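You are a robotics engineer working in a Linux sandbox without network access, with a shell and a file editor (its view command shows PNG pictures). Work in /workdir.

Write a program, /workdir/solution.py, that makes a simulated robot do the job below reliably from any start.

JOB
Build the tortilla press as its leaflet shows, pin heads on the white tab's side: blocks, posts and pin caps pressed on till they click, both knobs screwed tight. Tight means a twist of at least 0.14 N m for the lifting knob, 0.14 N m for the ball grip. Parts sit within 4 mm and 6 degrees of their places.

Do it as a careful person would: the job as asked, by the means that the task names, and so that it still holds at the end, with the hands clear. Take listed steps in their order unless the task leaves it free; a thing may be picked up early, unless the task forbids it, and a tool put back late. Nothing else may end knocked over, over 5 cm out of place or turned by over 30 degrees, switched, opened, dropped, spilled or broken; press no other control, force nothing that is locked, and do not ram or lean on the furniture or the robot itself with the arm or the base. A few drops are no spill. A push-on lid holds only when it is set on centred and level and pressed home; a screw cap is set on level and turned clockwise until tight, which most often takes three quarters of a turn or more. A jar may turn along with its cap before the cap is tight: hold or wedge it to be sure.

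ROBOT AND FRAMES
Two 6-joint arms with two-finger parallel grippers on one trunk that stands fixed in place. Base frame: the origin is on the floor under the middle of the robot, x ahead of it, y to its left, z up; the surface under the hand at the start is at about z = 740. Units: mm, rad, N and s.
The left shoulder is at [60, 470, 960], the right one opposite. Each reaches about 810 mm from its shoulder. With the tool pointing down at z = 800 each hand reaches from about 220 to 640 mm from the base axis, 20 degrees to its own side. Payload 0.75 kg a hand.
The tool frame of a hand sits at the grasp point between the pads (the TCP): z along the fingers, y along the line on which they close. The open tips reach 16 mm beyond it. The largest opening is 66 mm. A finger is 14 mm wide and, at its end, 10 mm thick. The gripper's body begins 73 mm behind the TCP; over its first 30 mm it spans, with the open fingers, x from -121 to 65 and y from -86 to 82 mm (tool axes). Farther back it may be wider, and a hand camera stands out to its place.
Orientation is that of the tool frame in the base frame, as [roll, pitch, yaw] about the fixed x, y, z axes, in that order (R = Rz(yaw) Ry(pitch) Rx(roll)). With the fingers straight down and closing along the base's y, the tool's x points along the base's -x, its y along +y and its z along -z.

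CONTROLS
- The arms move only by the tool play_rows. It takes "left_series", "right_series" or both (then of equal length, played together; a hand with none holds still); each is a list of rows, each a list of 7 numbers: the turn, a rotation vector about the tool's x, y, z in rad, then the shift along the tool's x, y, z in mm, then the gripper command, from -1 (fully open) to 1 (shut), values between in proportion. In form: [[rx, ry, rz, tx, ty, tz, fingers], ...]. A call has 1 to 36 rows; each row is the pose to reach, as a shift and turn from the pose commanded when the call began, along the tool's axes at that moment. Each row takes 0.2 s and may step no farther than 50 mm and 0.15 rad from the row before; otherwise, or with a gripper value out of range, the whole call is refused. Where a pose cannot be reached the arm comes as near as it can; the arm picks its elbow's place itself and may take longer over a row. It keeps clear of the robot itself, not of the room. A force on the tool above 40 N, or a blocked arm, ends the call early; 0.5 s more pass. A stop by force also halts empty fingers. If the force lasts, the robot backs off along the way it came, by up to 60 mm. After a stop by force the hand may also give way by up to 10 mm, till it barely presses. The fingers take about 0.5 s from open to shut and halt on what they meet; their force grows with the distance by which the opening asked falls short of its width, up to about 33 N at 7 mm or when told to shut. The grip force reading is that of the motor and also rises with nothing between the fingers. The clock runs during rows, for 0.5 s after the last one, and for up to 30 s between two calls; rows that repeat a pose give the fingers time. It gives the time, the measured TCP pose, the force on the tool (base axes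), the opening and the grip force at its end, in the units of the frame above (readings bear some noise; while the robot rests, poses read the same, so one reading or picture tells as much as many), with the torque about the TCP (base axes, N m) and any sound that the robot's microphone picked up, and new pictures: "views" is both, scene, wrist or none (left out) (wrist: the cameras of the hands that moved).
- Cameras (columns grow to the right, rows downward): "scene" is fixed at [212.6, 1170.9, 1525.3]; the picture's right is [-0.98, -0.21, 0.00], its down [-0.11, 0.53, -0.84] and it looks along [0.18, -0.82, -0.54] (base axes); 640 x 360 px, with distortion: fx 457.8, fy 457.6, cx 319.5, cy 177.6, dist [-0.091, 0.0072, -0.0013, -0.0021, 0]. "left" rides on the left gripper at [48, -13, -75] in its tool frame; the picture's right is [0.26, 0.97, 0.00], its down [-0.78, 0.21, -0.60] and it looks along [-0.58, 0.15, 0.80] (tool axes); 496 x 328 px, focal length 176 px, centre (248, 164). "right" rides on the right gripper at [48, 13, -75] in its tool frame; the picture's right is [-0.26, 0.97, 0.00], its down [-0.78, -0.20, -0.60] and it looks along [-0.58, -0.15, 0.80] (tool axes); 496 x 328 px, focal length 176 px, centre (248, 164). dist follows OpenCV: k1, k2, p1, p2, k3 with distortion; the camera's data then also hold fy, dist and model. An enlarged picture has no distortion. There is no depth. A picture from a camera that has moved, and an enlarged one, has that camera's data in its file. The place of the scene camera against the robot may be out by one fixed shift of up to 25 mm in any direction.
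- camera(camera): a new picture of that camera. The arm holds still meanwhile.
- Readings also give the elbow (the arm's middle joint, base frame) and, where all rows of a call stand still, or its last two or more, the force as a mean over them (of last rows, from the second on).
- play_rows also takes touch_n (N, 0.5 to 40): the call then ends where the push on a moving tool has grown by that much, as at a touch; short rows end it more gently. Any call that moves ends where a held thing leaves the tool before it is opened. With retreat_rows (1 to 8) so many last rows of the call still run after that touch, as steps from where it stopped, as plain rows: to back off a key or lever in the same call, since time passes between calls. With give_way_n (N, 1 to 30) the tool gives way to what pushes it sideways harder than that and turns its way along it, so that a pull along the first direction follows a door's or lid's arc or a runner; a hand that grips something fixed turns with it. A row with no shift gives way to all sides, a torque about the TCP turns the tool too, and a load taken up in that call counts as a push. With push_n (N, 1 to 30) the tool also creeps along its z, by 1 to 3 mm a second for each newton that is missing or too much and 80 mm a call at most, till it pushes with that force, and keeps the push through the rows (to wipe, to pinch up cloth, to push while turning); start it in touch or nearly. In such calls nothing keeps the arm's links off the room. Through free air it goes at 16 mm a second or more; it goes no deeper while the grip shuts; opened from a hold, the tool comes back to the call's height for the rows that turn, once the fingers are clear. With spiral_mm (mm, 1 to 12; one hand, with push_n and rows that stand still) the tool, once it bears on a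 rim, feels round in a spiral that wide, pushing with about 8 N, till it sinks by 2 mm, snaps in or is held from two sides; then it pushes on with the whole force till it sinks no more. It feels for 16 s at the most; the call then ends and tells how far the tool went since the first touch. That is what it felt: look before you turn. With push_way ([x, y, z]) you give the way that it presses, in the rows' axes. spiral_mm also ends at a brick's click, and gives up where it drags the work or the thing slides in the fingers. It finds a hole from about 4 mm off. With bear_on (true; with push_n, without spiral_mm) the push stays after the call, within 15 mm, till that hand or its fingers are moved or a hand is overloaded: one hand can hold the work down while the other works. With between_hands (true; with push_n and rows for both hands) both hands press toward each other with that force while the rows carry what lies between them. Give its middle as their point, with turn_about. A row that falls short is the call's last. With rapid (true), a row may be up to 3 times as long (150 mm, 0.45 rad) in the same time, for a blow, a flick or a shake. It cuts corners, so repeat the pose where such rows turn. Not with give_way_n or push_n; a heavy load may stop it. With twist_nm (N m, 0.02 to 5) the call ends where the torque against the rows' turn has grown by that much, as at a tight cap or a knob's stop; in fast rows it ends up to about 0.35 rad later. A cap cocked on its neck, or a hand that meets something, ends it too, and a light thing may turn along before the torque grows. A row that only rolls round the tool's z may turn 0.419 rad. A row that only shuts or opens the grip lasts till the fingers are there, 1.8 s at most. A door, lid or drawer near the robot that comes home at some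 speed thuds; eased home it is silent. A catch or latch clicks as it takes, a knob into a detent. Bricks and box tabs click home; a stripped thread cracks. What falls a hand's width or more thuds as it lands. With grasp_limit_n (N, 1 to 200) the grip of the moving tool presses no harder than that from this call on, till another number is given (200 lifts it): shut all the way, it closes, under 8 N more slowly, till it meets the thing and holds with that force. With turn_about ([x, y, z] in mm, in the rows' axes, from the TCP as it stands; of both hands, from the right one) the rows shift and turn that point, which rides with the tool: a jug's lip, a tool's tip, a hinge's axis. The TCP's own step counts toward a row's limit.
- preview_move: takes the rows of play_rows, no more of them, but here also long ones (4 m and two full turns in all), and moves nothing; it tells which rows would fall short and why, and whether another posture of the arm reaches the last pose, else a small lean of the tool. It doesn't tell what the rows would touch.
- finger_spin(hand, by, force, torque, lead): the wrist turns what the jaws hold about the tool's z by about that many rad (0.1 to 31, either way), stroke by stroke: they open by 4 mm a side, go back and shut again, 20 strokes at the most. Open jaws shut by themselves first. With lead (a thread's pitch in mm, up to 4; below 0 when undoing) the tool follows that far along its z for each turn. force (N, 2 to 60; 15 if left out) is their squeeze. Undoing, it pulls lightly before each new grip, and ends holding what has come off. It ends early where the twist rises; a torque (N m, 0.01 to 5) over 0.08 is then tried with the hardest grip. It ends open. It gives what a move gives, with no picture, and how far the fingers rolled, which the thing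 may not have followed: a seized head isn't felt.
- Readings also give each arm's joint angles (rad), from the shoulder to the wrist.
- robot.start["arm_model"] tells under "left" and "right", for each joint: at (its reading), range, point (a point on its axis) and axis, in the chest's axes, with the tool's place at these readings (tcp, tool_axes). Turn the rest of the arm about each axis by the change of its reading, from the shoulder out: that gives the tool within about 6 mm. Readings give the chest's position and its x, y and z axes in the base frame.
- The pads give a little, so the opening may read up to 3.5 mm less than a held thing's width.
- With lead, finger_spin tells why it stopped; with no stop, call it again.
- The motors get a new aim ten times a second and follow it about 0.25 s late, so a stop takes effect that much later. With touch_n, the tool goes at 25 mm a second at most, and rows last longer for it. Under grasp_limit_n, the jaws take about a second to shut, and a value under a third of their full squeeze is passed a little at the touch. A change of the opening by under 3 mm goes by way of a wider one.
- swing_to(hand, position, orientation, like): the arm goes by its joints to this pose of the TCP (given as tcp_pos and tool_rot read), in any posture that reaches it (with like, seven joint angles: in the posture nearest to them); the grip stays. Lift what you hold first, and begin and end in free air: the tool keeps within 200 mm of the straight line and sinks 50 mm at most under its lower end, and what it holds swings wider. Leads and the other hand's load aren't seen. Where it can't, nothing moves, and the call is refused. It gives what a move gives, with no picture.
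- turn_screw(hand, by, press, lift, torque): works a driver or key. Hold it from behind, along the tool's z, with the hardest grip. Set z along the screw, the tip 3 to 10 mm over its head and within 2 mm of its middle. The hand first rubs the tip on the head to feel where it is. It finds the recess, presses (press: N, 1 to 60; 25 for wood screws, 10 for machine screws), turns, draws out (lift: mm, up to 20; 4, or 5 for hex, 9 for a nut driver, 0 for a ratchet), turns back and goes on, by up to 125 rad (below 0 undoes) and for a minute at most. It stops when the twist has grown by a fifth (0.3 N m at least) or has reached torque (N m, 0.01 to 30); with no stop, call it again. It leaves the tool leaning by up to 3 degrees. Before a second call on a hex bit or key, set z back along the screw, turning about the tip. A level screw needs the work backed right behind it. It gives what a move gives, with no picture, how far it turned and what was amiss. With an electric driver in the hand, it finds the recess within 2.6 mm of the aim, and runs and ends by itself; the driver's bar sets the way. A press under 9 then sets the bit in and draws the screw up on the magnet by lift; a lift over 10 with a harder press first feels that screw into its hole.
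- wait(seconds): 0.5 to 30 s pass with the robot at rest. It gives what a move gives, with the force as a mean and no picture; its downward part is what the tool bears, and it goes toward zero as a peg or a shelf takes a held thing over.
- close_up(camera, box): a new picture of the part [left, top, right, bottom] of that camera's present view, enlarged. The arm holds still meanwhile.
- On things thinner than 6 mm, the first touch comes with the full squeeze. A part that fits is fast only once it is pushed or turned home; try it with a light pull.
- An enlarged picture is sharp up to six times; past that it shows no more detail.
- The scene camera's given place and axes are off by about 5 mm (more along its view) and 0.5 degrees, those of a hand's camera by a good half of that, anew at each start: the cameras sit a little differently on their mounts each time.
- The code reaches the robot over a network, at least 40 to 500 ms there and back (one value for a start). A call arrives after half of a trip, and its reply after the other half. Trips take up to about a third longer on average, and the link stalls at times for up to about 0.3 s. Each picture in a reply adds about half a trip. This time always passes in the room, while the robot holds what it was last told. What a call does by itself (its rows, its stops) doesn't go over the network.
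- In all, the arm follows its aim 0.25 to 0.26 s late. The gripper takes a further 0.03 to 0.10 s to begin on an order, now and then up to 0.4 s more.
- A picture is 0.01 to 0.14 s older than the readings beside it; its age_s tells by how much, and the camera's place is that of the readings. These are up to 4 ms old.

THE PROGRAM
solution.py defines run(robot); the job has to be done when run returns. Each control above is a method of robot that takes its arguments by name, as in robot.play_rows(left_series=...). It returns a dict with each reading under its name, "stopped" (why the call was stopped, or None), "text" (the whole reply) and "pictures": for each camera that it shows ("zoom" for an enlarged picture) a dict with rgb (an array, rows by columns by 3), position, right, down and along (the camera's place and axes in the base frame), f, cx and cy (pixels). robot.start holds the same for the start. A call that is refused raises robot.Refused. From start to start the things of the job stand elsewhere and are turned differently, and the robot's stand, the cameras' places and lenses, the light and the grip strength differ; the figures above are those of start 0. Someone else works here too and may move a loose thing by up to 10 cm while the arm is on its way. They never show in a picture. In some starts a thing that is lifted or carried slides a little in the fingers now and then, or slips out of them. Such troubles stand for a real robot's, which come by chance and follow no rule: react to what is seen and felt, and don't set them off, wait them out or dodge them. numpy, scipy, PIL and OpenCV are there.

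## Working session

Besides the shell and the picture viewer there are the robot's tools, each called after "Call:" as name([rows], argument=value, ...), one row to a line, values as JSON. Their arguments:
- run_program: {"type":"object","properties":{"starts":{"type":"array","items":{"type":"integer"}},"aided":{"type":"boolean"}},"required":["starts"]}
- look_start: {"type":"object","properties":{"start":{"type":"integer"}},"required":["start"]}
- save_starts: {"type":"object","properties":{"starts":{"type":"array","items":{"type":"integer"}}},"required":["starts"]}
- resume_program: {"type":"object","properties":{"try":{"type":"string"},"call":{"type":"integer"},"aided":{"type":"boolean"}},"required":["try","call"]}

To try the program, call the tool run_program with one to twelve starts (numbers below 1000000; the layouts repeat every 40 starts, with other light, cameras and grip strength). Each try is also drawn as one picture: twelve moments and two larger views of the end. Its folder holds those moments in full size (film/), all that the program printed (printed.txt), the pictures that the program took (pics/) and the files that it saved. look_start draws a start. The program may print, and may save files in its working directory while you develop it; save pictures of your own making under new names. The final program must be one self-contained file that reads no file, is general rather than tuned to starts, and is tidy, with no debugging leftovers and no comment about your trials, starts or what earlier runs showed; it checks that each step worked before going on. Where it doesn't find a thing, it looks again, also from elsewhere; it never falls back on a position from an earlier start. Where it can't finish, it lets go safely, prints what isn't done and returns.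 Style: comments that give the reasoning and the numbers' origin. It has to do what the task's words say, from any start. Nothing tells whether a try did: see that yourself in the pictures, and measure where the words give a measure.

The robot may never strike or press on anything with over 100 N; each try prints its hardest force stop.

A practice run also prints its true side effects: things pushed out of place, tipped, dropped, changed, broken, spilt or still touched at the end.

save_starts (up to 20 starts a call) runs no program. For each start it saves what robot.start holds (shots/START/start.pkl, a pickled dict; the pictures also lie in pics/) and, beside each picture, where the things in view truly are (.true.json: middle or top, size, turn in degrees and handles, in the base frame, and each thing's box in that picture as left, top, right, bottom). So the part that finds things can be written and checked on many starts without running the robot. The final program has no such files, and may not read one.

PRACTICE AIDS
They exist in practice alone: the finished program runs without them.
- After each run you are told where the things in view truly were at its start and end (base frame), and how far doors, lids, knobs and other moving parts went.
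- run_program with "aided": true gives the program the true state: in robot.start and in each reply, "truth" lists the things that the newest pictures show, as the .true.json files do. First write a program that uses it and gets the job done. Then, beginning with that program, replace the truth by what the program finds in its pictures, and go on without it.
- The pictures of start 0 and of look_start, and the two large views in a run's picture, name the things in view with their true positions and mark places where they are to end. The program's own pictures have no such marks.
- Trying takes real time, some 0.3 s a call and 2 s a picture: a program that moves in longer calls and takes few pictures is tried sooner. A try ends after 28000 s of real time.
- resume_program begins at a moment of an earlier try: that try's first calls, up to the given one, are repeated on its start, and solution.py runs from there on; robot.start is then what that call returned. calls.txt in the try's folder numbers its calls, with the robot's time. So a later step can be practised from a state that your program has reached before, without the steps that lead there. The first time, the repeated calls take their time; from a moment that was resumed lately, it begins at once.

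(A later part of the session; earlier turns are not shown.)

```bash
cd /workdir; cat src/h_skills.py src/i_find.py
```

```text
# ----------------------------------------------------------------------------------------------
# Handling the parts
# ----------------------------------------------------------------------------------------------
class Fitting:
    """A held part on its way into a seat on a host. It meets the host lead_in mm before it is home,
    with its nose (a point of its own). inward is the way in, in the seat's axes."""

    def __init__(self, arm, host, seat, lead_in, nose=(0, 0, 0), inward=-Z):
        self.arm, self.part, self.host, self.seat = arm, arm.held, host, seat
        self.lead_in, self.own_nose, self.inward, self.aside = lead_in, np.array(nose, float), inward, np.zeros(2)

    @property
    def way(self):
        return (self.host.pose @ self.seat)[:3, :3] @ self.inward

    @property
    def nose(self):
        return apply(self.part.place.value, self.own_nose)

    def tool(self, short):
        return self.host.pose @ self.seat @ shift(*(np.r_[self.aside, 0] - short * self.inward)) @ inv(self.part.place.value)

    def miss(self):
        return apply(inv(self.host.pose @ self.seat) @ self.part.pose, self.own_nose) - self.own_nose

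    def short(self):
        return -self.miss() @ self.inward


class Hands:
    def __init__(self, world):
        self.world, self.planner = world, Planner(world)

    def go(self, arm, goal, alone=True):
        if alone:
            self.world.park(self.world.other(arm))
        if not self.world.travel(arm, goal):
            raise Trouble("the arm was stopped on its way")

    def rise(self, arm, height=50):
        arm.glide(moved(arm.pose, height * Z))

    # Taking and leaving
    def grasp(self, part, take):
        """Shuts the fingers on a part where it stands."""
        world, arm, grip = self.world, take.arm, take.grip
        hold = inv(part.pose) @ take.pose @ grip.pose
        arm.opening = grip.opening
        self.go(arm, moved(part.pose @ hold, 55 * Z))
        if part.holder:
            self.see_work(arm, part.root)
        if not world.see(arm, part):
            raise Trouble(f"the {part.kind} is not where it was", lost=part)
        # The fingertips wait above all that they might brush while the hand is lined up.
        narrow, obstacles = hand(round(max(grip.width - 12, 0))), world.obstacles()
        clear = next((lift for lift in range(15, 55, 4)
                      if gap_between(narrow, moved(part.pose @ hold, lift * Z), obstacles, 5) >= 5), 55)
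        arm.close_in(moved(part.pose @ hold, clear * Z), -Z, 3.0)
        if not world.see(arm, part):
            raise Trouble(f"the {part.kind} is not where it was", lost=part)
        arm.close_in(moved(part.pose @ hold, clear * Z), -Z, 1.2)
        arm.glide(part.pose @ hold)
        arm.set_fingers(0)
        if not -4.5 < arm.gap - grip.width < 2:
            raise Trouble(f"the fingers missed the {part.kind}", lost=part)
        part.ride_on(arm)
        arm.held, arm.hold, arm.width = part, hold @ inv(grip.pose) @ grip.square.pose, arm.gap
        if grip is not grip.square:
            part.place.reset(inv(arm.hold), carried(spread_of(2, 2), inv(arm.hold @ shift(z=PINCH))))
        # The pads centre the part and square it to their faces.
        at_pads = arm.hold @ shift(z=PINCH)
        part.place.loosen(carried(spread_of([0.7, 3, 0.5], [5, 2, 8]), inv(at_pads)))
        pose, rates = part.place.value @ at_pads, carry(at_pads) @ part.place.rates
        world.belief.observe(rates[[1, 3, 5]], own_difference(pose, shift(z=PINCH))[[1, 3, 5]], [0.3, 0.8 * DEG, 0.8 * DEG])

    def pick(self, part, take):
        self.grasp(part, take)
        take.arm.load = part
        self.rise(take.arm, 30)
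        self.see_load(take.arm)

    def see_load(self, arm):
        """Parts slide along the pads and swing between them."""
        part = arm.held
        for shifts, degrees in ((0.5, 1.5), (4, 10)):
            part.place.loosen(carried(spread_of([shifts, 0.1, shifts], [0.2, degrees, 0.2]), inv(arm.hold @ shift(z=PINCH))))
            if self.world.see(arm, part):
                return
        raise Trouble(f"the {part.kind} can't be seen in the fingers")

    def let_go(self, arm, holder=None, room=8):
        arm.held.ride_on(holder)
        arm.held = arm.load = None
        arm.set_fingers(arm.gap + room)

    def fetch(self, part, host, puts):
        """Gets a part into a hand that can do one of these puts. Gives the hand, and the seat on
        the host as the part is turned."""
        seats = [inv(host.pose) @ put.pose for put in puts]
        for stops in range(6):
            take, put, direct = self.planner.plan(part, puts, RELAY * (1 + stops))
            alike = inv(take.pose) @ part.pose
            self.pick(part, take)
            if direct:
                return take.arm, seats[puts.index(put)] @ alike
            self.set_down(take.arm, put.pose @ alike)
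        raise Trouble(f"the {part.kind} didn't get to the right hand")

    def set_down(self, arm, goal):
        part = arm.load

        def tool(above):
            return moved(goal, above * Z) @ inv(part.place.value)

        self.go(arm, tool(25))
        self.see_load(arm)
        arm.close_in(tool(8), -Z, 3.0)
        arm.glide(tool(-1), 25)
        self.let_go(arm, room=12)
        self.rise(arm, 55)
        part.loosen([1.5, 1.5, 1], [1, 1, 3])
        self.world.see(arm, part)

    # Fitting
    def see_work(self, arm, host, touched=False):
        """The press slides under 3 N, so after a touch it may stand anywhere near its old place."""
        if touched and host.holder:
            host.loosen([0.7, 0.7, 0], [0, 0, 0.5])
        for shifts, degrees in ((1.5, 0.7) if touched else (0, 0), (5, 2.5), (12, 6)):
            host.root.loosen([shifts, shifts, 0], [0, 0, degrees])
            # The load may hide nearly all of it.
            if self.world.see(arm, host) or self.world.in_sight(arm, host) < 100:
                return
        raise Trouble(f"the {host.kind} is not where it was", lost=host.root)

    def look_at(self, fitting, touched=False):
        self.see_work(fitting.arm, fitting.host, touched)
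        self.see_load(fitting.arm)

    def line_up(self, fitting, above=25):
        """Carries the load to the mouth of its seat, looking at both on the way."""
        self.go(fitting.arm, moved(fitting.tool(fitting.lead_in + 8), above * Z))
        self.look_at(fitting)
        fitting.arm.close_in(fitting.tool(fitting.lead_in + 8), fitting.way, 2.5)
        self.look_at(fitting)

    def enter(self, fitting, depth, play=(1.2, 1.2)):
        """Tries the mouth till the load goes some mm in. It fits within play mm to either side of
        a place that is known to about 1 mm. Each miss makes the places round it less likely."""
        arm, start = fitting.arm, fitting.aside
        places = np.array(list(itertools.product(np.arange(-3.5, 3.6, 0.5), repeat=2)))

        def fits(place):
            return np.exp(-0.5 * (((places - place) / play) ** 2).sum(1))

        def inside():
            return fitting.short() < fitting.lead_in - depth / 2

        odds = 1 / (1 + (places ** 2).sum(1) / 3) ** 2.5
        for _ in range(12):
            fitting.aside = start + max(places, key=lambda place: odds @ fits(place))
            arm.close_in(fitting.tool(fitting.lead_in + 3), fitting.way, 0.9, fitting.nose, tries=4)
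            for more in (0, 1):
                arm.glide(fitting.tool(fitting.lead_in - depth - more), 20)
                if inside():
                    break
            tried = fitting.miss()[:2] - start
            self.see_work(arm, fitting.host, touched=True)
            # A pin is best seen while its tip is free.
            if fitting.part.kind not in PIN_LENGTH:
                self.see_load(arm)
            if inside():
                fitting.aside = (fitting.aside + start + tried) / 2
                return
            odds *= 1 - 0.85 * fits(tried)
            arm.glide(fitting.tool(fitting.lead_in + 5))
            self.look_at(fitting)
        raise Trouble(f"the {fitting.part.kind} doesn't go in")

    def true_up(self, fitting, within=0.9):
        """Slides a part that lies in its seat to the middle of its play."""
        fitting.aside = np.zeros(2)
        for _ in range(5):
            fitting.arm.glide(fitting.tool(-0.5), 20)
            self.look_at(fitting, touched=True)
            if np.abs(fitting.miss()[:2]).max() < within:
                return
            fitting.aside = np.clip(fitting.aside - 0.6 * fitting.miss()[:2], -2.5, 2.5)

    def leave(self, fitting, room=8):
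        """Lets go of a part in its seat, and looks at it from above. Tells how far off it is."""
        self.let_go(fitting.arm, fitting.host, room)
        self.rise(fitting.arm)
        fitting.part.loosen(1, 1.5)
        self.see_work(fitting.arm, fitting.host, touched=True)
        if not self.world.see(fitting.arm, fitting.part):
            raise Trouble(f"the {fitting.part.kind} can't be seen in its place", lost=fitting.part)

    def reach(self, prod, host, way, alone=True):
        """Brings the shut fingers to 5 mm before the place where a prod bears on a part of the
        host. Gives the poses of the tool for so many mm past that touch."""
        arm, tool = prod.arm, inv(host.pose) @ prod.pose @ prod.grip.pose

        def past(distance):
            return host.pose @ moved(tool, distance * way)

        arm.opening = 0.0
        self.go(arm, moved(past(-12), 30 * Z), alone)
        self.see_work(arm, host)
        arm.close_in(past(-12), host.pose[:3, :3] @ way, 3.0)
        self.see_work(arm, host)
        arm.close_in(past(-5), host.pose[:3, :3] @ way, 1.5)
        return past

    def screw(self, arm):
        """Turns what the fingers hold clockwise till it is tight, stroke by stroke."""
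        part, start, middle = arm.held, arm.pose, arm.command
        opening, obstacles = arm.gap + 9, self.world.obstacles(skip=[part])

        def free(angle):
            return (abs(arm.q[5] - arm.sign * angle) < 2.9
                    and nearest(hand(round(opening)), moved(start @ turn(angle * Z), -2 * Z), obstacles, 2.5) >= 2.5)

        first, last = (way * 0.1 * len(list(itertools.takewhile(free, way * 0.1 * np.arange(1, 21)))) for way in (-1, 1))
        if last - first < 0.6:
            raise Trouble(f"there is no room to turn the {part.kind}")

        def roll(start, end, step, **options):
            angles = np.linspace(start, end, int(abs(end - start) / step) + 2)
            return arm.play([middle @ turn(angle * Z) for angle in angles[1:]], **options)

        def regrip(angle, squeeze):
            arm.set_fingers(opening, rows=3, grasp_limit_n=200)
            roll(angle, first, 0.4)
            arm.set_fingers(0, rows=5, grasp_limit_n=squeeze)

        # Running down, the grip is light, so that it slips before the thread can come to harm.
        angle, turned = 0.0, 0.0
        self.let_go(arm, part.root, 9)
        while turned < 45:
            regrip(angle, 10)
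            roll(first, last, 0.28, twist_nm=0.1)
            angle = own_difference(middle, Posture(arm, arm.q).tool)[5]
            turned += angle - first
            if arm.twist > 0.12 or angle < last - 0.15:
                regrip(angle, 200)
                angle = first
                while angle < last and arm.twist < TWIST:
                    angle += 0.02 if arm.twist > 0.1 else 0.06
                    arm.play([middle @ turn(angle * Z)] * 2)
                if arm.twist >= TWIST:
                    return
        raise Trouble(f"the {part.kind} doesn't get tight")


# 0.14 N m is asked for. The reading includes up to 0.06 N m of the wrist's friction.
TWIST = 0.27
# ----------------------------------------------------------------------------------------------
# Finding things anywhere on the table
# ----------------------------------------------------------------------------------------------
# The kit, from large to small: what is found hides its colours from the search for the next.
KIT = ["base", "plate", "disc", "rest", "lever", "post", "post", "block", "block", "ball", "knob"]
# The rest has a groove for each pin and a hollow for each cap.
ON_REST = [("long pin", (-51, -33, 18)), ("short pin", (-17, -33, 18)), ("cap", (17, -7.5, 17)), ("cap", (51, -7.5, 17))]
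# Places that the cameras are aimed at, by arm. A picture shows a band of about 250 x 600 mm.
STATIONS = [(0, 385, 110), (0, 350, 380), (0, 570, 380), (0, 570, 110), (1, 385, 90), (1, 350, -110), (1, 570, -110)]


class Ground:
    """The colours that a camera sees, drawn as a map of the table's plane with 1 mm to a cell.
    Beyond it lie the floor and the neighbouring kit."""
    CORNER, SIZE = np.array([250, -252]), (480, 756)

    def __init__(self, world, arm):
        self.eye, size = arm.eye[:3, 3], np.array([arm.lens.width, arm.lens.height])
        cells = np.stack(np.mgrid[:self.SIZE[0], :self.SIZE[1]], -1) + self.CORNER
        seen = apply(inv(arm.eye), np.dstack([cells, np.full(self.SIZE, TABLE)]))
        self.pictures = [arm.enlarge(np.array([left, 0]) * size, 0.5) for left in (0, 0.25, 0.5)]
        self.open, self.looks = np.zeros(self.SIZE, bool), {look: np.zeros(self.SIZE, np.float32) for look in LOOKS}
        for picture in self.pictures:
            pixels = picture.project(seen)
            inside = picture.inside(pixels) & (seen[..., 2] > 0)
            self.open |= inside
            for look, image in self.looks.items():
                image[inside] = picture.sample(picture.looks(look), pixels)[inside]
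        # The fingers are grown by 4 mm, since their shape is only known well near the tips.
        coarse = apply(arm.mount.value, seen[::4, ::4].reshape(-1, 3))
        hidden = Shape(finger_pieces(arm.gap), margin=4).hides(coarse, arm.mount.value[:3, 3])
        self.open &= ~np.kron(hidden.reshape(seen[::4, ::4].shape[:2]), np.ones((4, 4), bool))

    def shadows(self, shape, pose):
        """The outline of each piece on the map (as column, row) and its colour, the lowest first."""
        found = []
        for piece in shape.pieces:
            corners = apply(pose, piece.corners)
            flat = self.eye + (corners - self.eye) * (self.eye[2] - TABLE) / (self.eye[2] - corners[:, 2:])
            outline = cv2.convexHull(np.float32(flat[:, :2] - self.CORNER))[:, 0, ::-1]
            found.append((corners[:, 2].max(), outline, piece.radius, piece.colour or "steel"))
        return [entry[1:] for entry in sorted(found, key=lambda entry: entry[0])]

    def evidence(self, look, things):
        """From -1 to 1: how far each cell speaks for a new piece of that look. A part may have
        fallen onto the press, so that only takes away its own colours."""
        taken = np.uint8(~self.open)
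        for thing in things:
            for outline, _, colour in self.shadows(thing.shape, thing.pose):
                if thing.root.kind != "base" or set(LOOKS[colour]) & set(LOOKS[look]) or look == "wood":
                    cv2.fillConvexPoly(taken, np.int32(outline), 1)
        return (2 * self.looks[look] - 1) * (cv2.dilate(taken, np.ones((7, 7))) == 0)

    def stands(self, cell, lay, shape, things):
        """Where a thing stands whose middle shows at a cell: on the press's plate or deck, or on the table."""
        middle, sight = apply(lay, shape.middle), np.r_[cell + self.CORNER, TABLE] - self.eye
        for level in (FEET + DECK + 20, FEET + DECK, 0):
            point = self.eye + sight * (middle[2] + level - self.eye[2]) / sight[2]
            under = np.array([[*point[:2], TABLE + level - 3]])
            if not level or shape.reach < 120 and any(thing.shape.distance(apply(inv(thing.pose), under)) < 0 for thing in things
                                                      if thing.kind in ("base", "plate")):
                return point - middle

    def proposals(self, shape, lays, period, things):
        """Poses in which a shape covers its own colours and has others round it, with their scores
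        (1.5 at best). Its outline is tried in all turns round the thickest patches of its colour."""
        cell = int(np.clip(shape.reach / 20, 1, 4))
        half, slack = int((1.6 * shape.reach + 8) / cell), int((0.4 * shape.reach + 10) / cell)
        main, maps = shape.pieces[0].colour or "steel", {}
        for look in {piece.colour or "steel" for piece in shape.pieces}:
            small = cv2.resize(self.evidence(look, things), None, fx=1 / cell, fy=1 / cell, interpolation=cv2.INTER_AREA)
            maps[look] = np.pad(small, half + slack)
        heat = cv2.GaussianBlur(np.maximum(maps[main], 0), (0, 0), 0.4 * shape.reach / cell)
        heat, found = np.ascontiguousarray(heat[half + slack:-half - slack, half + slack:-half - slack]), []
        for _ in range(6):
            row, column = np.unravel_index(np.argmax(heat), heat.shape)
            if heat[row, column] < 0.04:
                break
            cv2.circle(heat, (int(column), int(row)), int(1.5 * slack), 0, -1)
            seed, size = cell * np.array([row, column]), 2 * (half + slack) + 1
            for lay in lays:
                place, tries = self.stands(seed, lay, shape, things), []
                upright = abs(lay[2, 2]) > 0.9
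                for yaw in np.arange(0, period if upright else 2 * np.pi, min(10 / shape.reach, 0.3)):
                    pose = moved(turn(yaw * Z) @ lay, place)
                    score = sum(cv2.matchTemplate(maps[look][row:row + size, column:column + size], weights, cv2.TM_CCORR)
                                for look, weights in self.template(shape, pose, seed, cell, half, main).items())
                    best = np.unravel_index(np.argmax(score), score.shape)
                    scale = 1 - (apply(pose, shape.middle)[2] - TABLE) / (self.eye[2] - TABLE)
                    tries.append((score[best], moved(pose, np.r_[scale * cell * (np.array(best) - slack), 0])))
                found.append(max(tries, key=lambda entry: entry[0]))
        return sorted(found, key=lambda entry: -entry[0])

    def template(self, shape, pose, seed, cell, half, main):
        """Weights by look: they add up to 1 inside the outline, and to -0.5 in a band round it."""
        labels, looks = np.zeros((2 * half + 1,) * 2, np.uint8), [None, main]
        for outline, radius, colour in self.shadows(shape, pose):
            looks += [colour] * (colour not in looks)
            outline = np.int32(16 * ((outline - seed[::-1]) / cell + half))
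            cv2.fillConvexPoly(labels, outline, looks.index(colour), shift=4)
        band = (cv2.dilate(labels, np.ones((2 * (5 // cell) + 3,) * 2)) > 0) & (labels == 0)
        weights = {look: np.float32(labels == k) / np.count_nonzero(labels) for k, look in enumerate(looks) if k}
        weights[main] -= np.float32(band / (2 * band.sum()))
        return weights


class Finder:
    def __init__(self, world):
        self.world = world
        self.missing = [Thing(world.belief, kind, np.eye(4), np.eye(6)) for kind in KIT]
        self.riders = [Thing(world.belief, kind, shift(*place) @ ACROSS, spread_of([0.7, 0.7, 1.5], [1.5, 1, 0.1]))
                       for kind, place in ON_REST]
        for part in self.riders:
            part.holder = self.missing[KIT.index("rest")]

    def outfit(self, thing):
        """A thing's shape with all that rides on it."""
        shape = thing.shape
        for part in self.riders:
            if part.root is thing:
                shape = shape.joined(part.shape, inv(thing.pose) @ part.pose)
        return shape

    def scan(self, arm, least=0.7, leaning=False):
        """Looks for all that is missing from where the hand is."""
        world, ground = self.world, Ground(self.world, arm)
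        for thing in list(self.missing):
            shape = self.outfit(thing)
            period = 0.01 if thing.kind in ROUND else np.pi if thing.kind in ("block", "post") else 2 * np.pi
            proposals = ground.proposals(shape, LAYS[thing.kind], period, world.things)
            proposals = [pose for score, pose in proposals if score > 0.5]
            for _ in range(3):
                if proposals and thing in self.missing:
                    near = [np.linalg.norm(apply(pose, shape.middle) - apply(proposals[0], shape.middle)) < shape.reach / 2
                            for pose in proposals]
                    self.confirm(arm, thing, shape, list(itertools.compress(proposals, near))[:4], least, leaning)
                    proposals = [pose for pose, same in zip(proposals, near) if not same]

    def confirm(self, arm, thing, shape, poses, least, leaning):
        """Takes a close look at one place, where a thing may lie in any of these poses. Colours
        hardly tell one end from the other, so the edges have to."""
        world, guesses = self.world, []
        middle = shift(*shape.middle)
        if thing.kind not in (*ROUND, "block", "post"):
            poses = [poses[0], poses[0] @ middle @ HALF_TURN @ inv(middle)]

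        def put(pose, shifts):
            thing.place.reset(pose, 0 * np.eye(6))
            thing.loosen([shifts, shifts, 6 if leaning else 0.5], [10, 10, 6] if leaning else [0.3, 0.3, 5])

        for pose in poses:
            put(pose, 4)
            guess, _, spread = world.expect(arm, thing)
            guesses.append((pose, spread))
        picture = arm.shoot(apply(poses[0], shape.corners), 14)
        support, k, pose = world.best_of(arm, thing, shape, picture, guesses)
        if support < least * least_support(thing.kind) / least_support("base"):
            return
        # It lies flat on what it lies on; what the picture says otherwise is an error of the arm.
        step = difference(poses[k] @ middle, pose @ middle)
        put(moved(frame(rot(step[5] * Z) @ poses[k][:3, :3], apply(poses[k], shape.middle)), step[:3] * [1, 1, 0]) @ inv(middle), 15)
        riders = [part for part in self.riders if part.root is thing]
        world.things += [thing] + riders
        if world.see(arm, thing, start=pose):
            self.missing.remove(thing)
            self.riders = [part for part in self.riders if part not in riders]
        else:
            del world.things[-1 - len(riders):]
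```

```bash
cd /workdir; cat src/k_job.py; cat dev/harness.py; cat solution.py
```

```text
# ----------------------------------------------------------------------------------------------
# The job, in the leaflet's order
# ----------------------------------------------------------------------------------------------
class Job:
    def __init__(self, robot):
        self.world = World(robot)
        self.hands, self.link = Hands(self.world), self.world.link
        self.planner = self.hands.planner
        self.base, self.uprights, self.capped, self.cappings = None, [], [], {}

    def steps(self):
        steps = [(f"press a {kind} on", self.upright, kind, seat) for kind, seat in UPRIGHT_SEATS]
        steps += [("lay the disc in", self.disc), ("lay the plate on", self.plate),
                  ("push the long pin in", self.pin, "long pin"),
                  ("screw the lifting knob on", self.knob, "knob", "plate", PLATE_STUD),
                  ("lay the lever between the posts", self.lever), ("push the short pin in", self.pin, "short pin")]
        steps += [(f"cap the {kind}", self.cap, kind) for kind in PIN_LENGTH]
        return steps + [("screw the ball grip on", self.knob, "ball", "lever", LEVER_STUD),
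                        ("set plate and lever straight", self.straighten)]

    def loose(self, kind):
        parts = [part for part in self.world.all(kind) if part.root is not self.base]
        return min(parts, key=lambda part: np.linalg.norm(part.middle - self.base.middle))

    def fitted(self, kind):
        return next((part for part in self.world.all(kind) if part.root is self.base), None)

    def bring(self, kind, host, seat):
        part = self.loose(kind)
        return self.hands.fetch(part, host, self.planner.puts(part, host.pose @ seat, 40 * Z))

    def rest(self, part, seat, shifts, degrees):
        """A part lies in its seat, within the play that it has there."""
        rates = part.place.rates
        errors = np.r_[shifts, np.array(degrees) * DEG]
        self.world.belief.observe(rates, own_difference(part.place.value, seat), errors)

    # Steps 2 to 4
    def upright(self, kind, seat):
        hands, base, before = self.hands, self.base, self.link.clicked
        arm, seat = self.bring(kind, base, seat)
        fitting = Fitting(arm, base, seat, DOWEL)
        hands.line_up(fitting)
        hands.enter(fitting, 6)
        for short in (0, -2, -4, -6, -9):
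            if self.link.clicked <= before:
                arm.glide(fitting.tool(short), 20)
        if self.link.clicked <= before:
            raise Trouble(f"the {kind} doesn't click home")
        hands.let_go(arm, base)
        # From now on it is a piece of the base, and helps to find that.
        self.world.things.remove(fitting.part)
        fitting.part.place.value, base.shape = seat, base.shape.joined(fitting.part.shape, seat)
        self.uprights.append(fitting.part)
        hands.rise(arm)

    def disc(self):
        hands, base = self.hands, self.base
        arm, seat = self.bring("disc", base, DISC_SEAT)
        fitting = Fitting(arm, base, seat, 3)
        hands.line_up(fitting)
        arm.close_in(fitting.tool(7), fitting.way, 0.9, fitting.nose, tries=4)
        arm.glide(fitting.tool(-1), 20)
        # The recess is only 1.3 mm wider than the disc: rubbed round in it, the disc drops in.
        path = []
        for fitting.aside in [*ring(2.2, 8)[:, :2], np.zeros(2), np.zeros(2)]:
            path.append(arm.solve(fitting.tool(-1.5)))
        arm.follow(path)
        hands.leave(fitting)
        if np.linalg.norm(fitting.miss()[:2]) > 2.5:
            raise Trouble("the disc is not in its recess")
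        self.rest(fitting.part, seat, (1, 1, 0.2), (0.1, 0.1, 1.5))

    def plate(self):
        hands, base = self.hands, self.base
        arm, seat = self.bring("plate", base, PLATE_SEAT)
        # The plate's back edge is only 4 mm from the blocks, so it comes down farther from them.
        fitting = Fitting(arm, base, seat, 24, (-AXLE_X, 0, 0))
        fitting.aside = np.array([-14.0, 0])
        hands.line_up(fitting, 45)
        fitting.aside = np.array([-1.5, 0])
        hands.enter(fitting, 10, (3, 1))
        hands.true_up(fitting)
        hands.leave(fitting)
        self.rest(fitting.part, seat, (3, 3, 0.2), (0.1, 0.1, 3))

    def lever(self):
        hands, base = self.hands, self.base
        arm, seat = self.bring("lever", base, LEVER_SEAT)
        fitting = Fitting(arm, base, seat, 25, (LEVER_HOLE, 0, 0))
        hands.line_up(fitting)
        hands.enter(fitting, 10, (3, 1))
        hands.true_up(fitting)
        hands.leave(fitting)
        self.rest(fitting.part, seat, (3, 3, 0.2), (0.2, 0.1, 3))

    def slide_true(self, kind, seat, nose):
        """Takes hold of the plate or the lever where it lies, and slides it to its place."""
        part = self.fitted(kind)
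        take = cheapest(self.planner.takes(part))
        if take.arm is None:
            raise Trouble(f"no hand can take hold of the {kind}")
        self.hands.grasp(part, take)
        fitting = Fitting(take.arm, self.base, seat, 0, nose)
        self.hands.true_up(fitting)
        self.hands.leave(fitting)
        self.rest(part, seat, (3, 3, 0.2), (0.2, 0.1, 3))

    # Steps 5 and 8
    def pin(self, kind):
        if not self.fitted(kind):
            self.thread(kind)
        self.push_home(self.fitted(kind))

    def thread(self, kind):
        """Leads a pin through its three holes. Once its tip is in the last, a held pin binds, so it
        is let go 18 mm short of home."""
        hands, base, length, pin, stop = self.hands, self.base, PIN_LENGTH[kind], self.loose(kind), 18
        puts = self.planner.puts(pin, base.pose @ PIN_SEATS[kind] @ shift(z=-stop), (stop - length - 8) * base.pose[:3, 1])
        arm, seat = hands.fetch(pin, base, puts)
        fitting = Fitting(arm, base, seat @ shift(z=stop), length, (0, 0, length), Z)
        hands.line_up(fitting)
        hands.enter(fitting, 8, (2, 2))
        aside, wiggles = fitting.aside, list(ring(1.8, 7, 0, 14 * np.pi / 3)[:, :2])
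        while fitting.short() > stop + 3:
            before = fitting.short()
            arm.glide(fitting.tool(max(before - 11, stop)), 20)
            hands.see_work(arm, base, touched=True)
            fitting.aside = aside * fitting.short() / length
            if fitting.short() > max(before - 5, stop + 3):
                if not wiggles:
                    arm.glide(fitting.tool(length + 8), 30)
                    raise Trouble(f"the {kind} sticks")
                fitting.aside = fitting.aside + wiggles.pop()
                arm.glide(fitting.tool(fitting.short() + 4), 20)
        short = fitting.short()
        hands.let_go(arm, base, 6)
        fitting.part.place.reset(PIN_SEATS[kind] @ shift(0, 0.8, -short), spread_of([0.5, 0.3, 2], [0.4, 0.5, 0.1]))
        hands.rise(arm)

    def push_home(self, pin):
        hands, base, seat = self.hands, self.base, PIN_SEATS[pin.kind]
        for _ in range(4):
            short = -(inv(seat) @ pin.place.value)[2, 3]
            prod = self.planner.prod(pin, base.pose @ seat, self.world.arms)
            prod.pose = prod.pose @ shift(z=-short)
            arm, past = prod.arm, hands.reach(prod, base, Y)
            arm.glide(past(short + 1.5), 20)
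            arm.glide(past(short - 12))
            pin.place.reset(seat @ shift(0, 0.8, -1), spread_of([0.5, 0.3, 4], [0.4, 0.5, 0.1]))
            arm.opening = 50.0
            hands.rise(arm, 60)
            hands.see_work(arm, base, touched=True)
            if self.world.see(arm, pin) and (inv(seat) @ pin.place.value)[2, 3] > -2.5:
                return
        raise Trouble(f"the {pin.kind} doesn't go home")

    # Steps 6 and 10
    def knob(self, kind, host_kind, stud):
        hands, host = self.hands, self.fitted(host_kind)
        arm, seat = self.bring(kind, host, shift(*stud))
        # It slips over the stud's tip and meets the thread 4 mm above its seat.
        fitting = Fitting(arm, host, seat, 11)
        hands.line_up(fitting)
        hands.enter(fitting, 6)
        arm.glide(fitting.tool(max(fitting.short() - 1.5, 2.5)), 20)
        hands.screw(arm)
        arm.set_fingers(arm.gap + 9)
        hands.rise(arm)
        fitting.part.holder = host
        fitting.part.place.reset(seat @ shift(z=1), spread_of(0.3, 0.2))
        host.loosen([2, 2, 0], [0, 0, 2])
        hands.see_work(arm, host, touched=True)

    # Step 9
    def slide_press(self):
        hands, base, plate = self.hands, self.base, self.fitted("plate")
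        for kind in PIN_LENGTH:
            if kind not in self.cappings:
                self.cappings[kind] = Capping(self.world, base, self.fitted(kind))
        plan = self.planner.slide(base, plate, [self.cappings[kind] for kind in PIN_LENGTH if kind not in self.capped])
        if plan:
            take, goal = plan
            arm, place = take.arm, plate.place.value
            hands.grasp(plate, take)
            carrying = inv(arm.pose) @ base.pose
            arm.follow(arm.line(moved(goal @ inv(carrying), -Z), 30))
            base.place.value = frame(rot(yaw_of(arm.pose @ carrying) * Z), np.r_[(arm.pose @ carrying)[:2, 3], base.pose[2, 3]])
            base.loosen([4, 4, 0], [0, 0, 3])
            fitting = Fitting(arm, base, PLATE_SEAT, 0, (60, 0, 0))
            hands.look_at(fitting)
            hands.leave(fitting)
            self.rest(plate, PLATE_SEAT, (3, 3, 0.2), (0.1, 0.1, 3))

    def cap(self, kind):
        hands, base, pin = self.hands, self.base, self.fitted(kind)
        if kind not in self.cappings or self.cappings[kind].costs(base.pose[None]).min() > 3:
            self.slide_press()
        before = self.link.clicked
        arm, seat = hands.fetch(self.loose("cap"), base, self.cappings[kind].puts(base.pose))
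        # The pin lies 0.8 mm under the holes' middle, and the cap goes 9 mm onto it.
        fitting = Fitting(arm, base, moved(seat, -0.8 * Z), 9)
        hands.line_up(fitting)
        home = base.pose @ PIN_SEATS[kind]
        prod = self.planner.prod(pin, home, [self.world.other(arm)], [(hand(22), fitting.tool(0))])
        backer, past = prod.arm, hands.reach(prod, base, Y, alone=False)
        backer.glide(past(0.5), 20)
        hands.enter(fitting, 5, (1.6, 1.6))
        # Both hands lean on the pin harder and harder. Till it clicks, the cap stands 4 mm farther
        # out; the hands share that, so that neither cap nor head bears on the wood.
        ahead = -1.0
        for force in (4, 7, 10, 13, 16, 19, 22, 25, 28):
            if self.link.clicked > before:
                break
            self.link.play({arm: arm.leaning(fitting.tool(1), force * fitting.way),
                            backer: backer.leaning(past(ahead), -force * fitting.way, yielding=True)})
            ahead += np.clip(2.5 - fitting.short(), 0, 2)
        self.link.play({arm: arm.leaning(arm.pose, 0 * X, yielding=True), backer: backer.leaning(backer.pose, 0 * X, yielding=True)})
        backer.glide(past(-14))
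        hands.rise(backer)
        if self.link.clicked <= before:
            arm.glide(fitting.tool(17))
            raise Trouble(f"the cap doesn't click onto the {kind}")
        hands.let_go(arm, base, 6)
        fitting.part.place.reset(fitting.seat, spread_of(0.7, 0.5))
        self.capped.append(kind)
        hands.rise(arm)

    def straighten(self):
        for kind, seat, nose in (("plate", PLATE_SEAT, (60, 0, 0)), ("lever", LEVER_SEAT, (-100, 0, 0))):
            part = self.fitted(kind)
            if abs(apply(part.place.value, nose)[1]) > 2:
                self.slide_true(kind, seat, nose)
"""Development harness: loads src/ as module prog, traces it, and keeps checkpoints."""
import sys,os,types,time,pickle,glob,functools,traceback
sys.path[:0]=['/workdir/dev','/workdir']
import numpy as np, cv2, load
cv2.setNumThreads(1)
np.set_printoptions(precision=2,suppress=True,linewidth=220)
P=types.ModuleType('prog'); sys.modules['prog']=P; load.load(P.__dict__)
S=types.SimpleNamespace(n=0,clock=0,log=None,truth={},now=[],world=None,depth=0,fits=[],t0=time.time())
def log(*a):
    if S.log is None: S.log=open('trace.txt','w',buffering=1)
    print(f'{S.n:4d} {S.clock:6.1f} '+' '*S.depth+' '.join(str(x) for x in a),file=S.log)
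class Proxy:
    def __init__(s,robot): s.r=robot; s.start=robot.start; s.Refused=robot.Refused; s.take(robot.start)
    def take(s,r):
        S.clock=r.get('clock',S.clock)
        if r.get('truth'):
            S.now=r['truth']
            held=[a.held.kind for a in S.world.arms if a.held] if S.world else []
            for t in r['truth']:
                key=t['name'],tuple(t['centre']); old=S.truth.get(key)
                if S.world and t['name'] in NAMES and NAMES[t['name']] not in held and (old is None and any(k[0]==key[0] for k in S.truth) or old and old['tilt']!=t['tilt']):
                    log('   truth',NAMES[t['name']],t['centre'],t['yaw'],t['tilt'],t['foot_top_z'])
                S.truth[key]=t
    def __getattr__(s,name):
        f=getattr(s.r,name)
        def call(**k):
            S.n+=1; r=f(**k); s.take(r)
            extra=[l for l in r['text'].split('\n') if l and not l.startswith(('left_','right_','clock','chest','truth','left joints allow','right joints allow'))] if 'clock' in r else []
            if extra or name not in('play_rows','close_up'): log('  >',name,{a:b for a,b in k.items() if 'series' not in a},' | '.join(extra)[:400])
            return r
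        return call
def overlay(pic,shape,poses,blockers):
    im=pic.rgb.copy()
    for pose,col in zip(poses,[(255,0,255),(0,255,0)]):
        o=P.Outline(pic,shape,pose,blockers,spacing=4 if col[0]==0 else 9,most=1500)
        for (u,v) in o.pixels: cv2.circle(im,(int(u*16),int(v*16)),10,col,-1,cv2.LINE_AA,4)
    return im
def kind_of(shape): return next((k for k,v in P.SHAPES.items() if v is shape),None) or next((t.kind for t in S.world.things if t.shape is shape),'fingers')
def trace_fits():
    shoot=P.Arm.shoot
    def shoot2(self,*a,**k):
        p=shoot(self,*a,**k); p.n=S.n; p.tint=self.tint; p.side=self.side; return p
    P.Arm.shoot=shoot2
    fit=P.World.fit; init=P.Fit.__init__
    def init2(self,pictures,shape,guess,spread,blockers=(),**k):
        init(self,pictures,shape,guess,spread,blockers,**k); S.last=(self,pictures,shape,guess,spread,blockers)
    P.Fit.__init__=init2
    def report(found):
        f,pics,shape,guess,spread,bl=S.last; kind=kind_of(shape); d=P.own_difference(guess,f.pose)
        log(f'fit {kind} {"ok" if found else "FAIL"} sup {f.support:.2f} sur {f.surprise:.1f} n {f.count} d {d[:3].round(1)} {(d[3:]/P.DEG).round(1)} sd {np.sqrt(np.diag(f.spread))[:3]} {(np.sqrt(np.diag(f.spread))[3:]/P.DEG).round(1)}')
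        os.makedirs('ov',exist_ok=True)
        for p in pics: cv2.imwrite(f'ov/{p.n:04d}_{kind.replace(" ","")}.jpg',overlay(p,shape,[guess,f.pose],bl)[...,::-1])
        S.fits.append(dict(kind=kind,pics=[(p.n,p.tint,p.side) for p in pics],guess=guess,pose=f.pose,spread=spread,found=found,support=f.support,gap=[a.gap for a in S.world.arms if a.side==pics[0].side][0],bl=[(kind_of(s),T) for s,T in bl[:1]]+[(kind_of(s),T) for s,T in bl[1:] if kind_of(s)!='fingers']))
    for name in ('fit','find_fingers'):
        def wrap(f):
            def g(self,*a,**k):
                S.last=None; r=f(self,*a,**k)
                if S.last: report(r)
                return r
            return g
        setattr(P.World,name,wrap(getattr(P.World,name)))
def short(x):
    if isinstance(x,P.Arm): return x.side
    if isinstance(x,P.Thing): return f'{x.kind}{x.place.slot.start//6}'
    if isinstance(x,np.ndarray) and x.shape==(4,4): return f'{x[:3,3].round(1)}z{x[:3,2].round(2)}'
    if isinstance(x,(float,np.floating)): return f'{x:.2f}'
    if isinstance(x,(list,tuple)): return '('+' '.join(short(v) for v in x[:4])+')'
    if isinstance(x,(int,str,bool,np.bool_,np.ndarray)) or x is None: return str(x)
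    return type(x).__name__
def trace(cls,*names):
    for name in names:
        if not hasattr(cls,name): continue
        def wrap(f,name):
            def g(self,*a,**k):
                log(name,short(self) if isinstance(self,P.Arm) else '',*map(short,a),*[f'{x}={short(y)}' for x,y in k.items()]); S.depth+=1
                try: r=f(self,*a,**k)
                except Exception as e: log('!!',repr(e)[:200]); raise
                finally: S.depth-=1
                if r is not None and r is not True: log(' =',short(r))
                return r
            return g
        setattr(cls,name,wrap(getattr(cls,name),name))
def trace_close_in():
    f=P.Arm.close_in; m=P.Arm.miss
    def miss(self,*a):
        r=m(self,*a); S.misses.append(r); return r
    def g(self,goal,*a,**k):
        S.misses=[]; r=f(self,goal,*a,**k)
        log('close_in',self.side,short(goal),r,' '.join(f'{np.linalg.norm(np.cross(x[:3],a[0])):.1f}/{x[:3]@a[0]:.1f}/{np.linalg.norm(x[3:])/P.DEG:.1f}' for x in S.misses),S.misses[-1][:3].round(1) if S.misses else '','trim',(self.trims[self.ways,range(6)]*1000).round(0),'F',self.force); return r
    S.misses=[]; P.Arm.miss=miss; P.Arm.close_in=g
NAMES={'press base':'base','hinge block':'block','lever post':'post','pressing disc':'disc','top plate':'plate','press lever':'lever','long pin':'long pin','short pin':'short pin','pin cap':'cap','lifting knob':'knob','ball grip':'ball','pin rest':'rest'}
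def true_pose(t):
    kind=NAMES[t['name']]; s=P.SHAPES[kind]; R=P.rot(t['yaw']*P.DEG*P.Z); c=np.array(t['centre'],float)
    if t['tilt']>45: R=R@P.rot(np.pi/2*P.X)
    lo=np.min([p.low for p in s.pieces],0); hi=np.max([p.high for p in s.pieces],0)
    T=P.frame(R,c-R@((lo+hi)/2))
    if t['tilt']<3 and t['foot_top_z'][0]<742: T[2,3]=742 if kind=='base' else 740
    return kind,T
def cheat(w,start):
    """things from the saved truth of this start"""
    import json
    d={}
    for c in ('scene','left','right'):
        for t in json.load(open(f'/workdir/shots/{start}/pics/000_{c}.true.json'))['things']: d[t['name'],tuple(t['centre'])]=t
    d.update(S.truth)
    for t in d.values():
        if t['name'] in NAMES and (t['centre'][1]<500 or t['name'] in('top plate','pressing disc')):
            kind,T=true_pose(t); w.add(kind,T,P.carried(P.spread_of([2,2,.4],[.2,.2,2] if t['tilt']<45 else [.5,.5,2]),P.frame(T[:3,:3])))
    rest=w.all('rest')[0]
    for t in w.all('cap')+w.all('long pin')+w.all('short pin'):
        v=P.inv(rest.pose)@t.pose; x=v[0,3]
        pose={'cap':P.shift(17 if x<34 else 51,-7.5,17),'long pin':P.shift(-51,-33,18),'short pin':P.shift(-17,-33,18)}[t.kind]@P.ACROSS
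        t.holder=rest; t.place.reset(pose,P.spread_of([.7,.7,1.5],[1.5,1,.1]))
def start_no(): return int(os.getcwd().rsplit('start',1)[1].split('_')[0])
def finish():
    pickle.dump(S.fits,open('fits.pkl','wb')); pickle.dump(getattr(S,'moves',[]),open('moves.pkl','wb')); print('calls',S.n,'clock',S.clock,'real',round(time.time()-S.t0),'cpu',round(time.process_time()))
def checkpoint(obj,name=''):
    w=S.world; r=w.link.robot; rep=w.link.reply; w.link.robot=None; w.link.reply=None
    pickle.dump(obj,open(f'ck_{S.n}.pkl','wb')); w.link.robot=r; w.link.reply=rep; log('== checkpoint',S.n,name)
def restore(robot,run,n):
    obj=pickle.load(open(f'/workdir/runs/{run}/ck_{n}.pkl','rb')); w=S.world=getattr(obj,'world',obj)
    w.link.robot=Proxy(robot); w.link.reply=robot.start; S.n=n; return obj
def snap(arm,name,points=None,margin=30):
    p=arm.shoot(points,margin); os.makedirs('ov',exist_ok=True); cv2.imwrite(f'ov/{S.n:04d}_{name}.jpg',p.rgb[...,::-1]); return p
def truth(*kinds):
    return [(NAMES[t['name']],t['centre'],t['yaw'],t['tilt'],t['foot_top_z'],{k:v for k,v in t.items() if k not in('name','centre','yaw','tilt','foot_top_z','size','box')}) for t in S.now if NAMES.get(t['name']) in kinds]
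def state(arm):
    c=arm.angles(arm.command); f=arm.angles(arm.felt_command); r=arm.link.reply
    return f"F {arm.force.round(1)} inst {r[arm.side+'_wrist_force']} T {r[arm.side+'_torque']} cmd-q-sag {((c-arm.q-P.Posture(arm,arm.q).sag())*1000).round(0)} felt-cmd {((f-c)*1000).round(0)} gap {arm.gap}"
def off(f):
    return f'miss {f.miss().round(1)} turn {(P.own_difference(f.host.pose@f.seat,f.part.pose)[3:]/P.DEG).round(1)}'
def trace_all():
    trace_fits(); trace_close_in(); trace(P.World,'travel'); trace(P.Hands,'grasp','let_go','set_down','enter','line_up','true_up','reach','screw'); trace(P.Job,'thread','push_home','slide_press','slide_true')
    S.moves=[]; play=P.Arm.play
    def play2(self,poses,**k):
        q0=self.q; c=self.angles(np.array([self.command]+self.rows(poses))); r=play(self,poses,**k)
        S.moves.append(dict(n=S.n,side=self.side,q0=q0,q=self.q,cmd=c,load=self.load and self.load.kind,ok=r,opt=k,F=self.force,strain=self.strain,by=sys._getframe(1).f_code.co_name)); return r
    P.Arm.play=play2
    g=P.Arm.glide
    def glide(self,goal,*a,**k):
        r=g(self,goal,*a,**k); f=getattr(S,'fitting',None)
        log('glide',self.side,short(goal),r,'left',P.difference(self.pose,goal)[:3].round(1),'F',self.force,off(f) if f and f.arm is self and f.part is self.held else ''); return r
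    P.Arm.glide=glide
    i=P.Fitting.__init__
    def init(self,*a,**k): i(self,*a,**k); S.fitting=self
    P.Fitting.__init__=init
    lp=P.Link.play
    def lplay(self,moves,**k):
        r=lp(self,moves,**k); by=[x.name for x in traceback.extract_stack()]; f=getattr(S,'fitting',None)
        if len(moves)>1: log('both',[(a.side,a.force,a.pose[:3,3].round(1)) for a in moves],off(f))
        elif 'screw' in by or 'roll' in by:
            a=next(iter(moves)); log('roll q6',round(a.q[5],3),'cmd',round(a.angles(a.command)[5],3),'twist',round(a.twist,2),'gap',a.gap,'z',a.pose[2,3].round(1),'F',a.force)
        return r
    P.Link.play=lplay
    lv=P.Hands.leave
    def leave(self,f,*a,**k): lv(self,f,*a,**k); log('left',f.part.kind,off(f),truth(f.part.kind,'base'))
    P.Hands.leave=leave
    sf=P.Arm.set_fingers
    def set_fingers(self,o,*a,**k): sf(self,o,*a,**k); log('fingers',self.side,round(o,1),'gap',self.gap)
    P.Arm.set_fingers=set_fingers
    pl=P.Planner.plan
    def plan(self,part,*a,**k):
        t=time.process_time(); r=pl(self,part,*a,**k); lean=lambda h:round(np.arccos(min(1,-(h.pose@h.grip.pose)[2,2]))/P.DEG)
        log('plan',short(part),r[0].arm.side,'width',r[0].grip.width,'slant'*(r[0].grip is not r[0].grip.square),f'{r[0].cost:.1f}/{lean(r[0])} > {r[1].cost:.1f}/{lean(r[1])}',short(r[1].pose),r[2],f'cpu {time.process_time()-t:.1f}'); return r
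    P.Planner.plan=plan
def collect(w):
    """survey poses, with mosaics from which close-ups can be made offline"""
    data=[]; L,R=w.arms; robot=w.link.robot
    for arm,x,y in ((L,350,110),(L,570,110),(L,570,390),(L,350,390),(R,350,110),(R,350,-110),(R,570,-110)):
        w.park(w.other(arm)); lean=(0 if x<450 else 20)*P.DEG
        Rm=P.DOWN@P.rot(-lean*P.Y); sight=P.unit([-np.sin(13*P.DEG),0,np.cos(13*P.DEG)])
        tool=P.frame(Rm,np.array([x,y,740])-Rm@(arm.mount.value[:3,3]+330*sight))
        log('view',arm.side,short(tool),arm.effort(tool)); w.travel(arm,tool); reply={k:v for k,v in w.link.reply.items() if k!='pictures'}
        pics=[robot.close_up(camera=arm.side,box=b) for b in [[0,0,496,328]]+[[124*i,82*j,124*i+124,82*j+82] for j in (0,1) for i in range(4)]]
        data.append(dict(side=arm.side,target=(x,y),reply=reply,pics=[p['pictures']['zoom'] for p in pics],truth=pics[0].get('truth')))
    pickle.dump(dict(start=robot.start,views=data),open('survey.pkl','wb'))
import sys; sys.path.insert(0,'/workdir/dev')
from harness import *
from prog import *
def run(robot):
    trace_all()
    J=Job(Proxy(robot)); w=S.world=J.world; cheat(w,start_no()%40); H=J.hands; base=J.base=w.all('base')[0]
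    collect(w)
    for a in w.arms: w.park(a)
    for a in w.arms[::-1]:
        H.go(a,w.viewpoints(a,np.array([400,100*a.sign,750]),260)[0][1]); w.find_fingers(a); w.see(a,base)
    for name,f,*a in J.steps():
        try: log('#### step',name); f(*a); log('clicked',w.link.clicked); snap(min(w.arms,key=lambda x:x.pose[2,3]),'end')
        except Exception as e:
            print(name,repr(e)); log(traceback.format_exc(limit=-3))
            for x in w.arms: snap(x,'fail')
            break
    finish()
```

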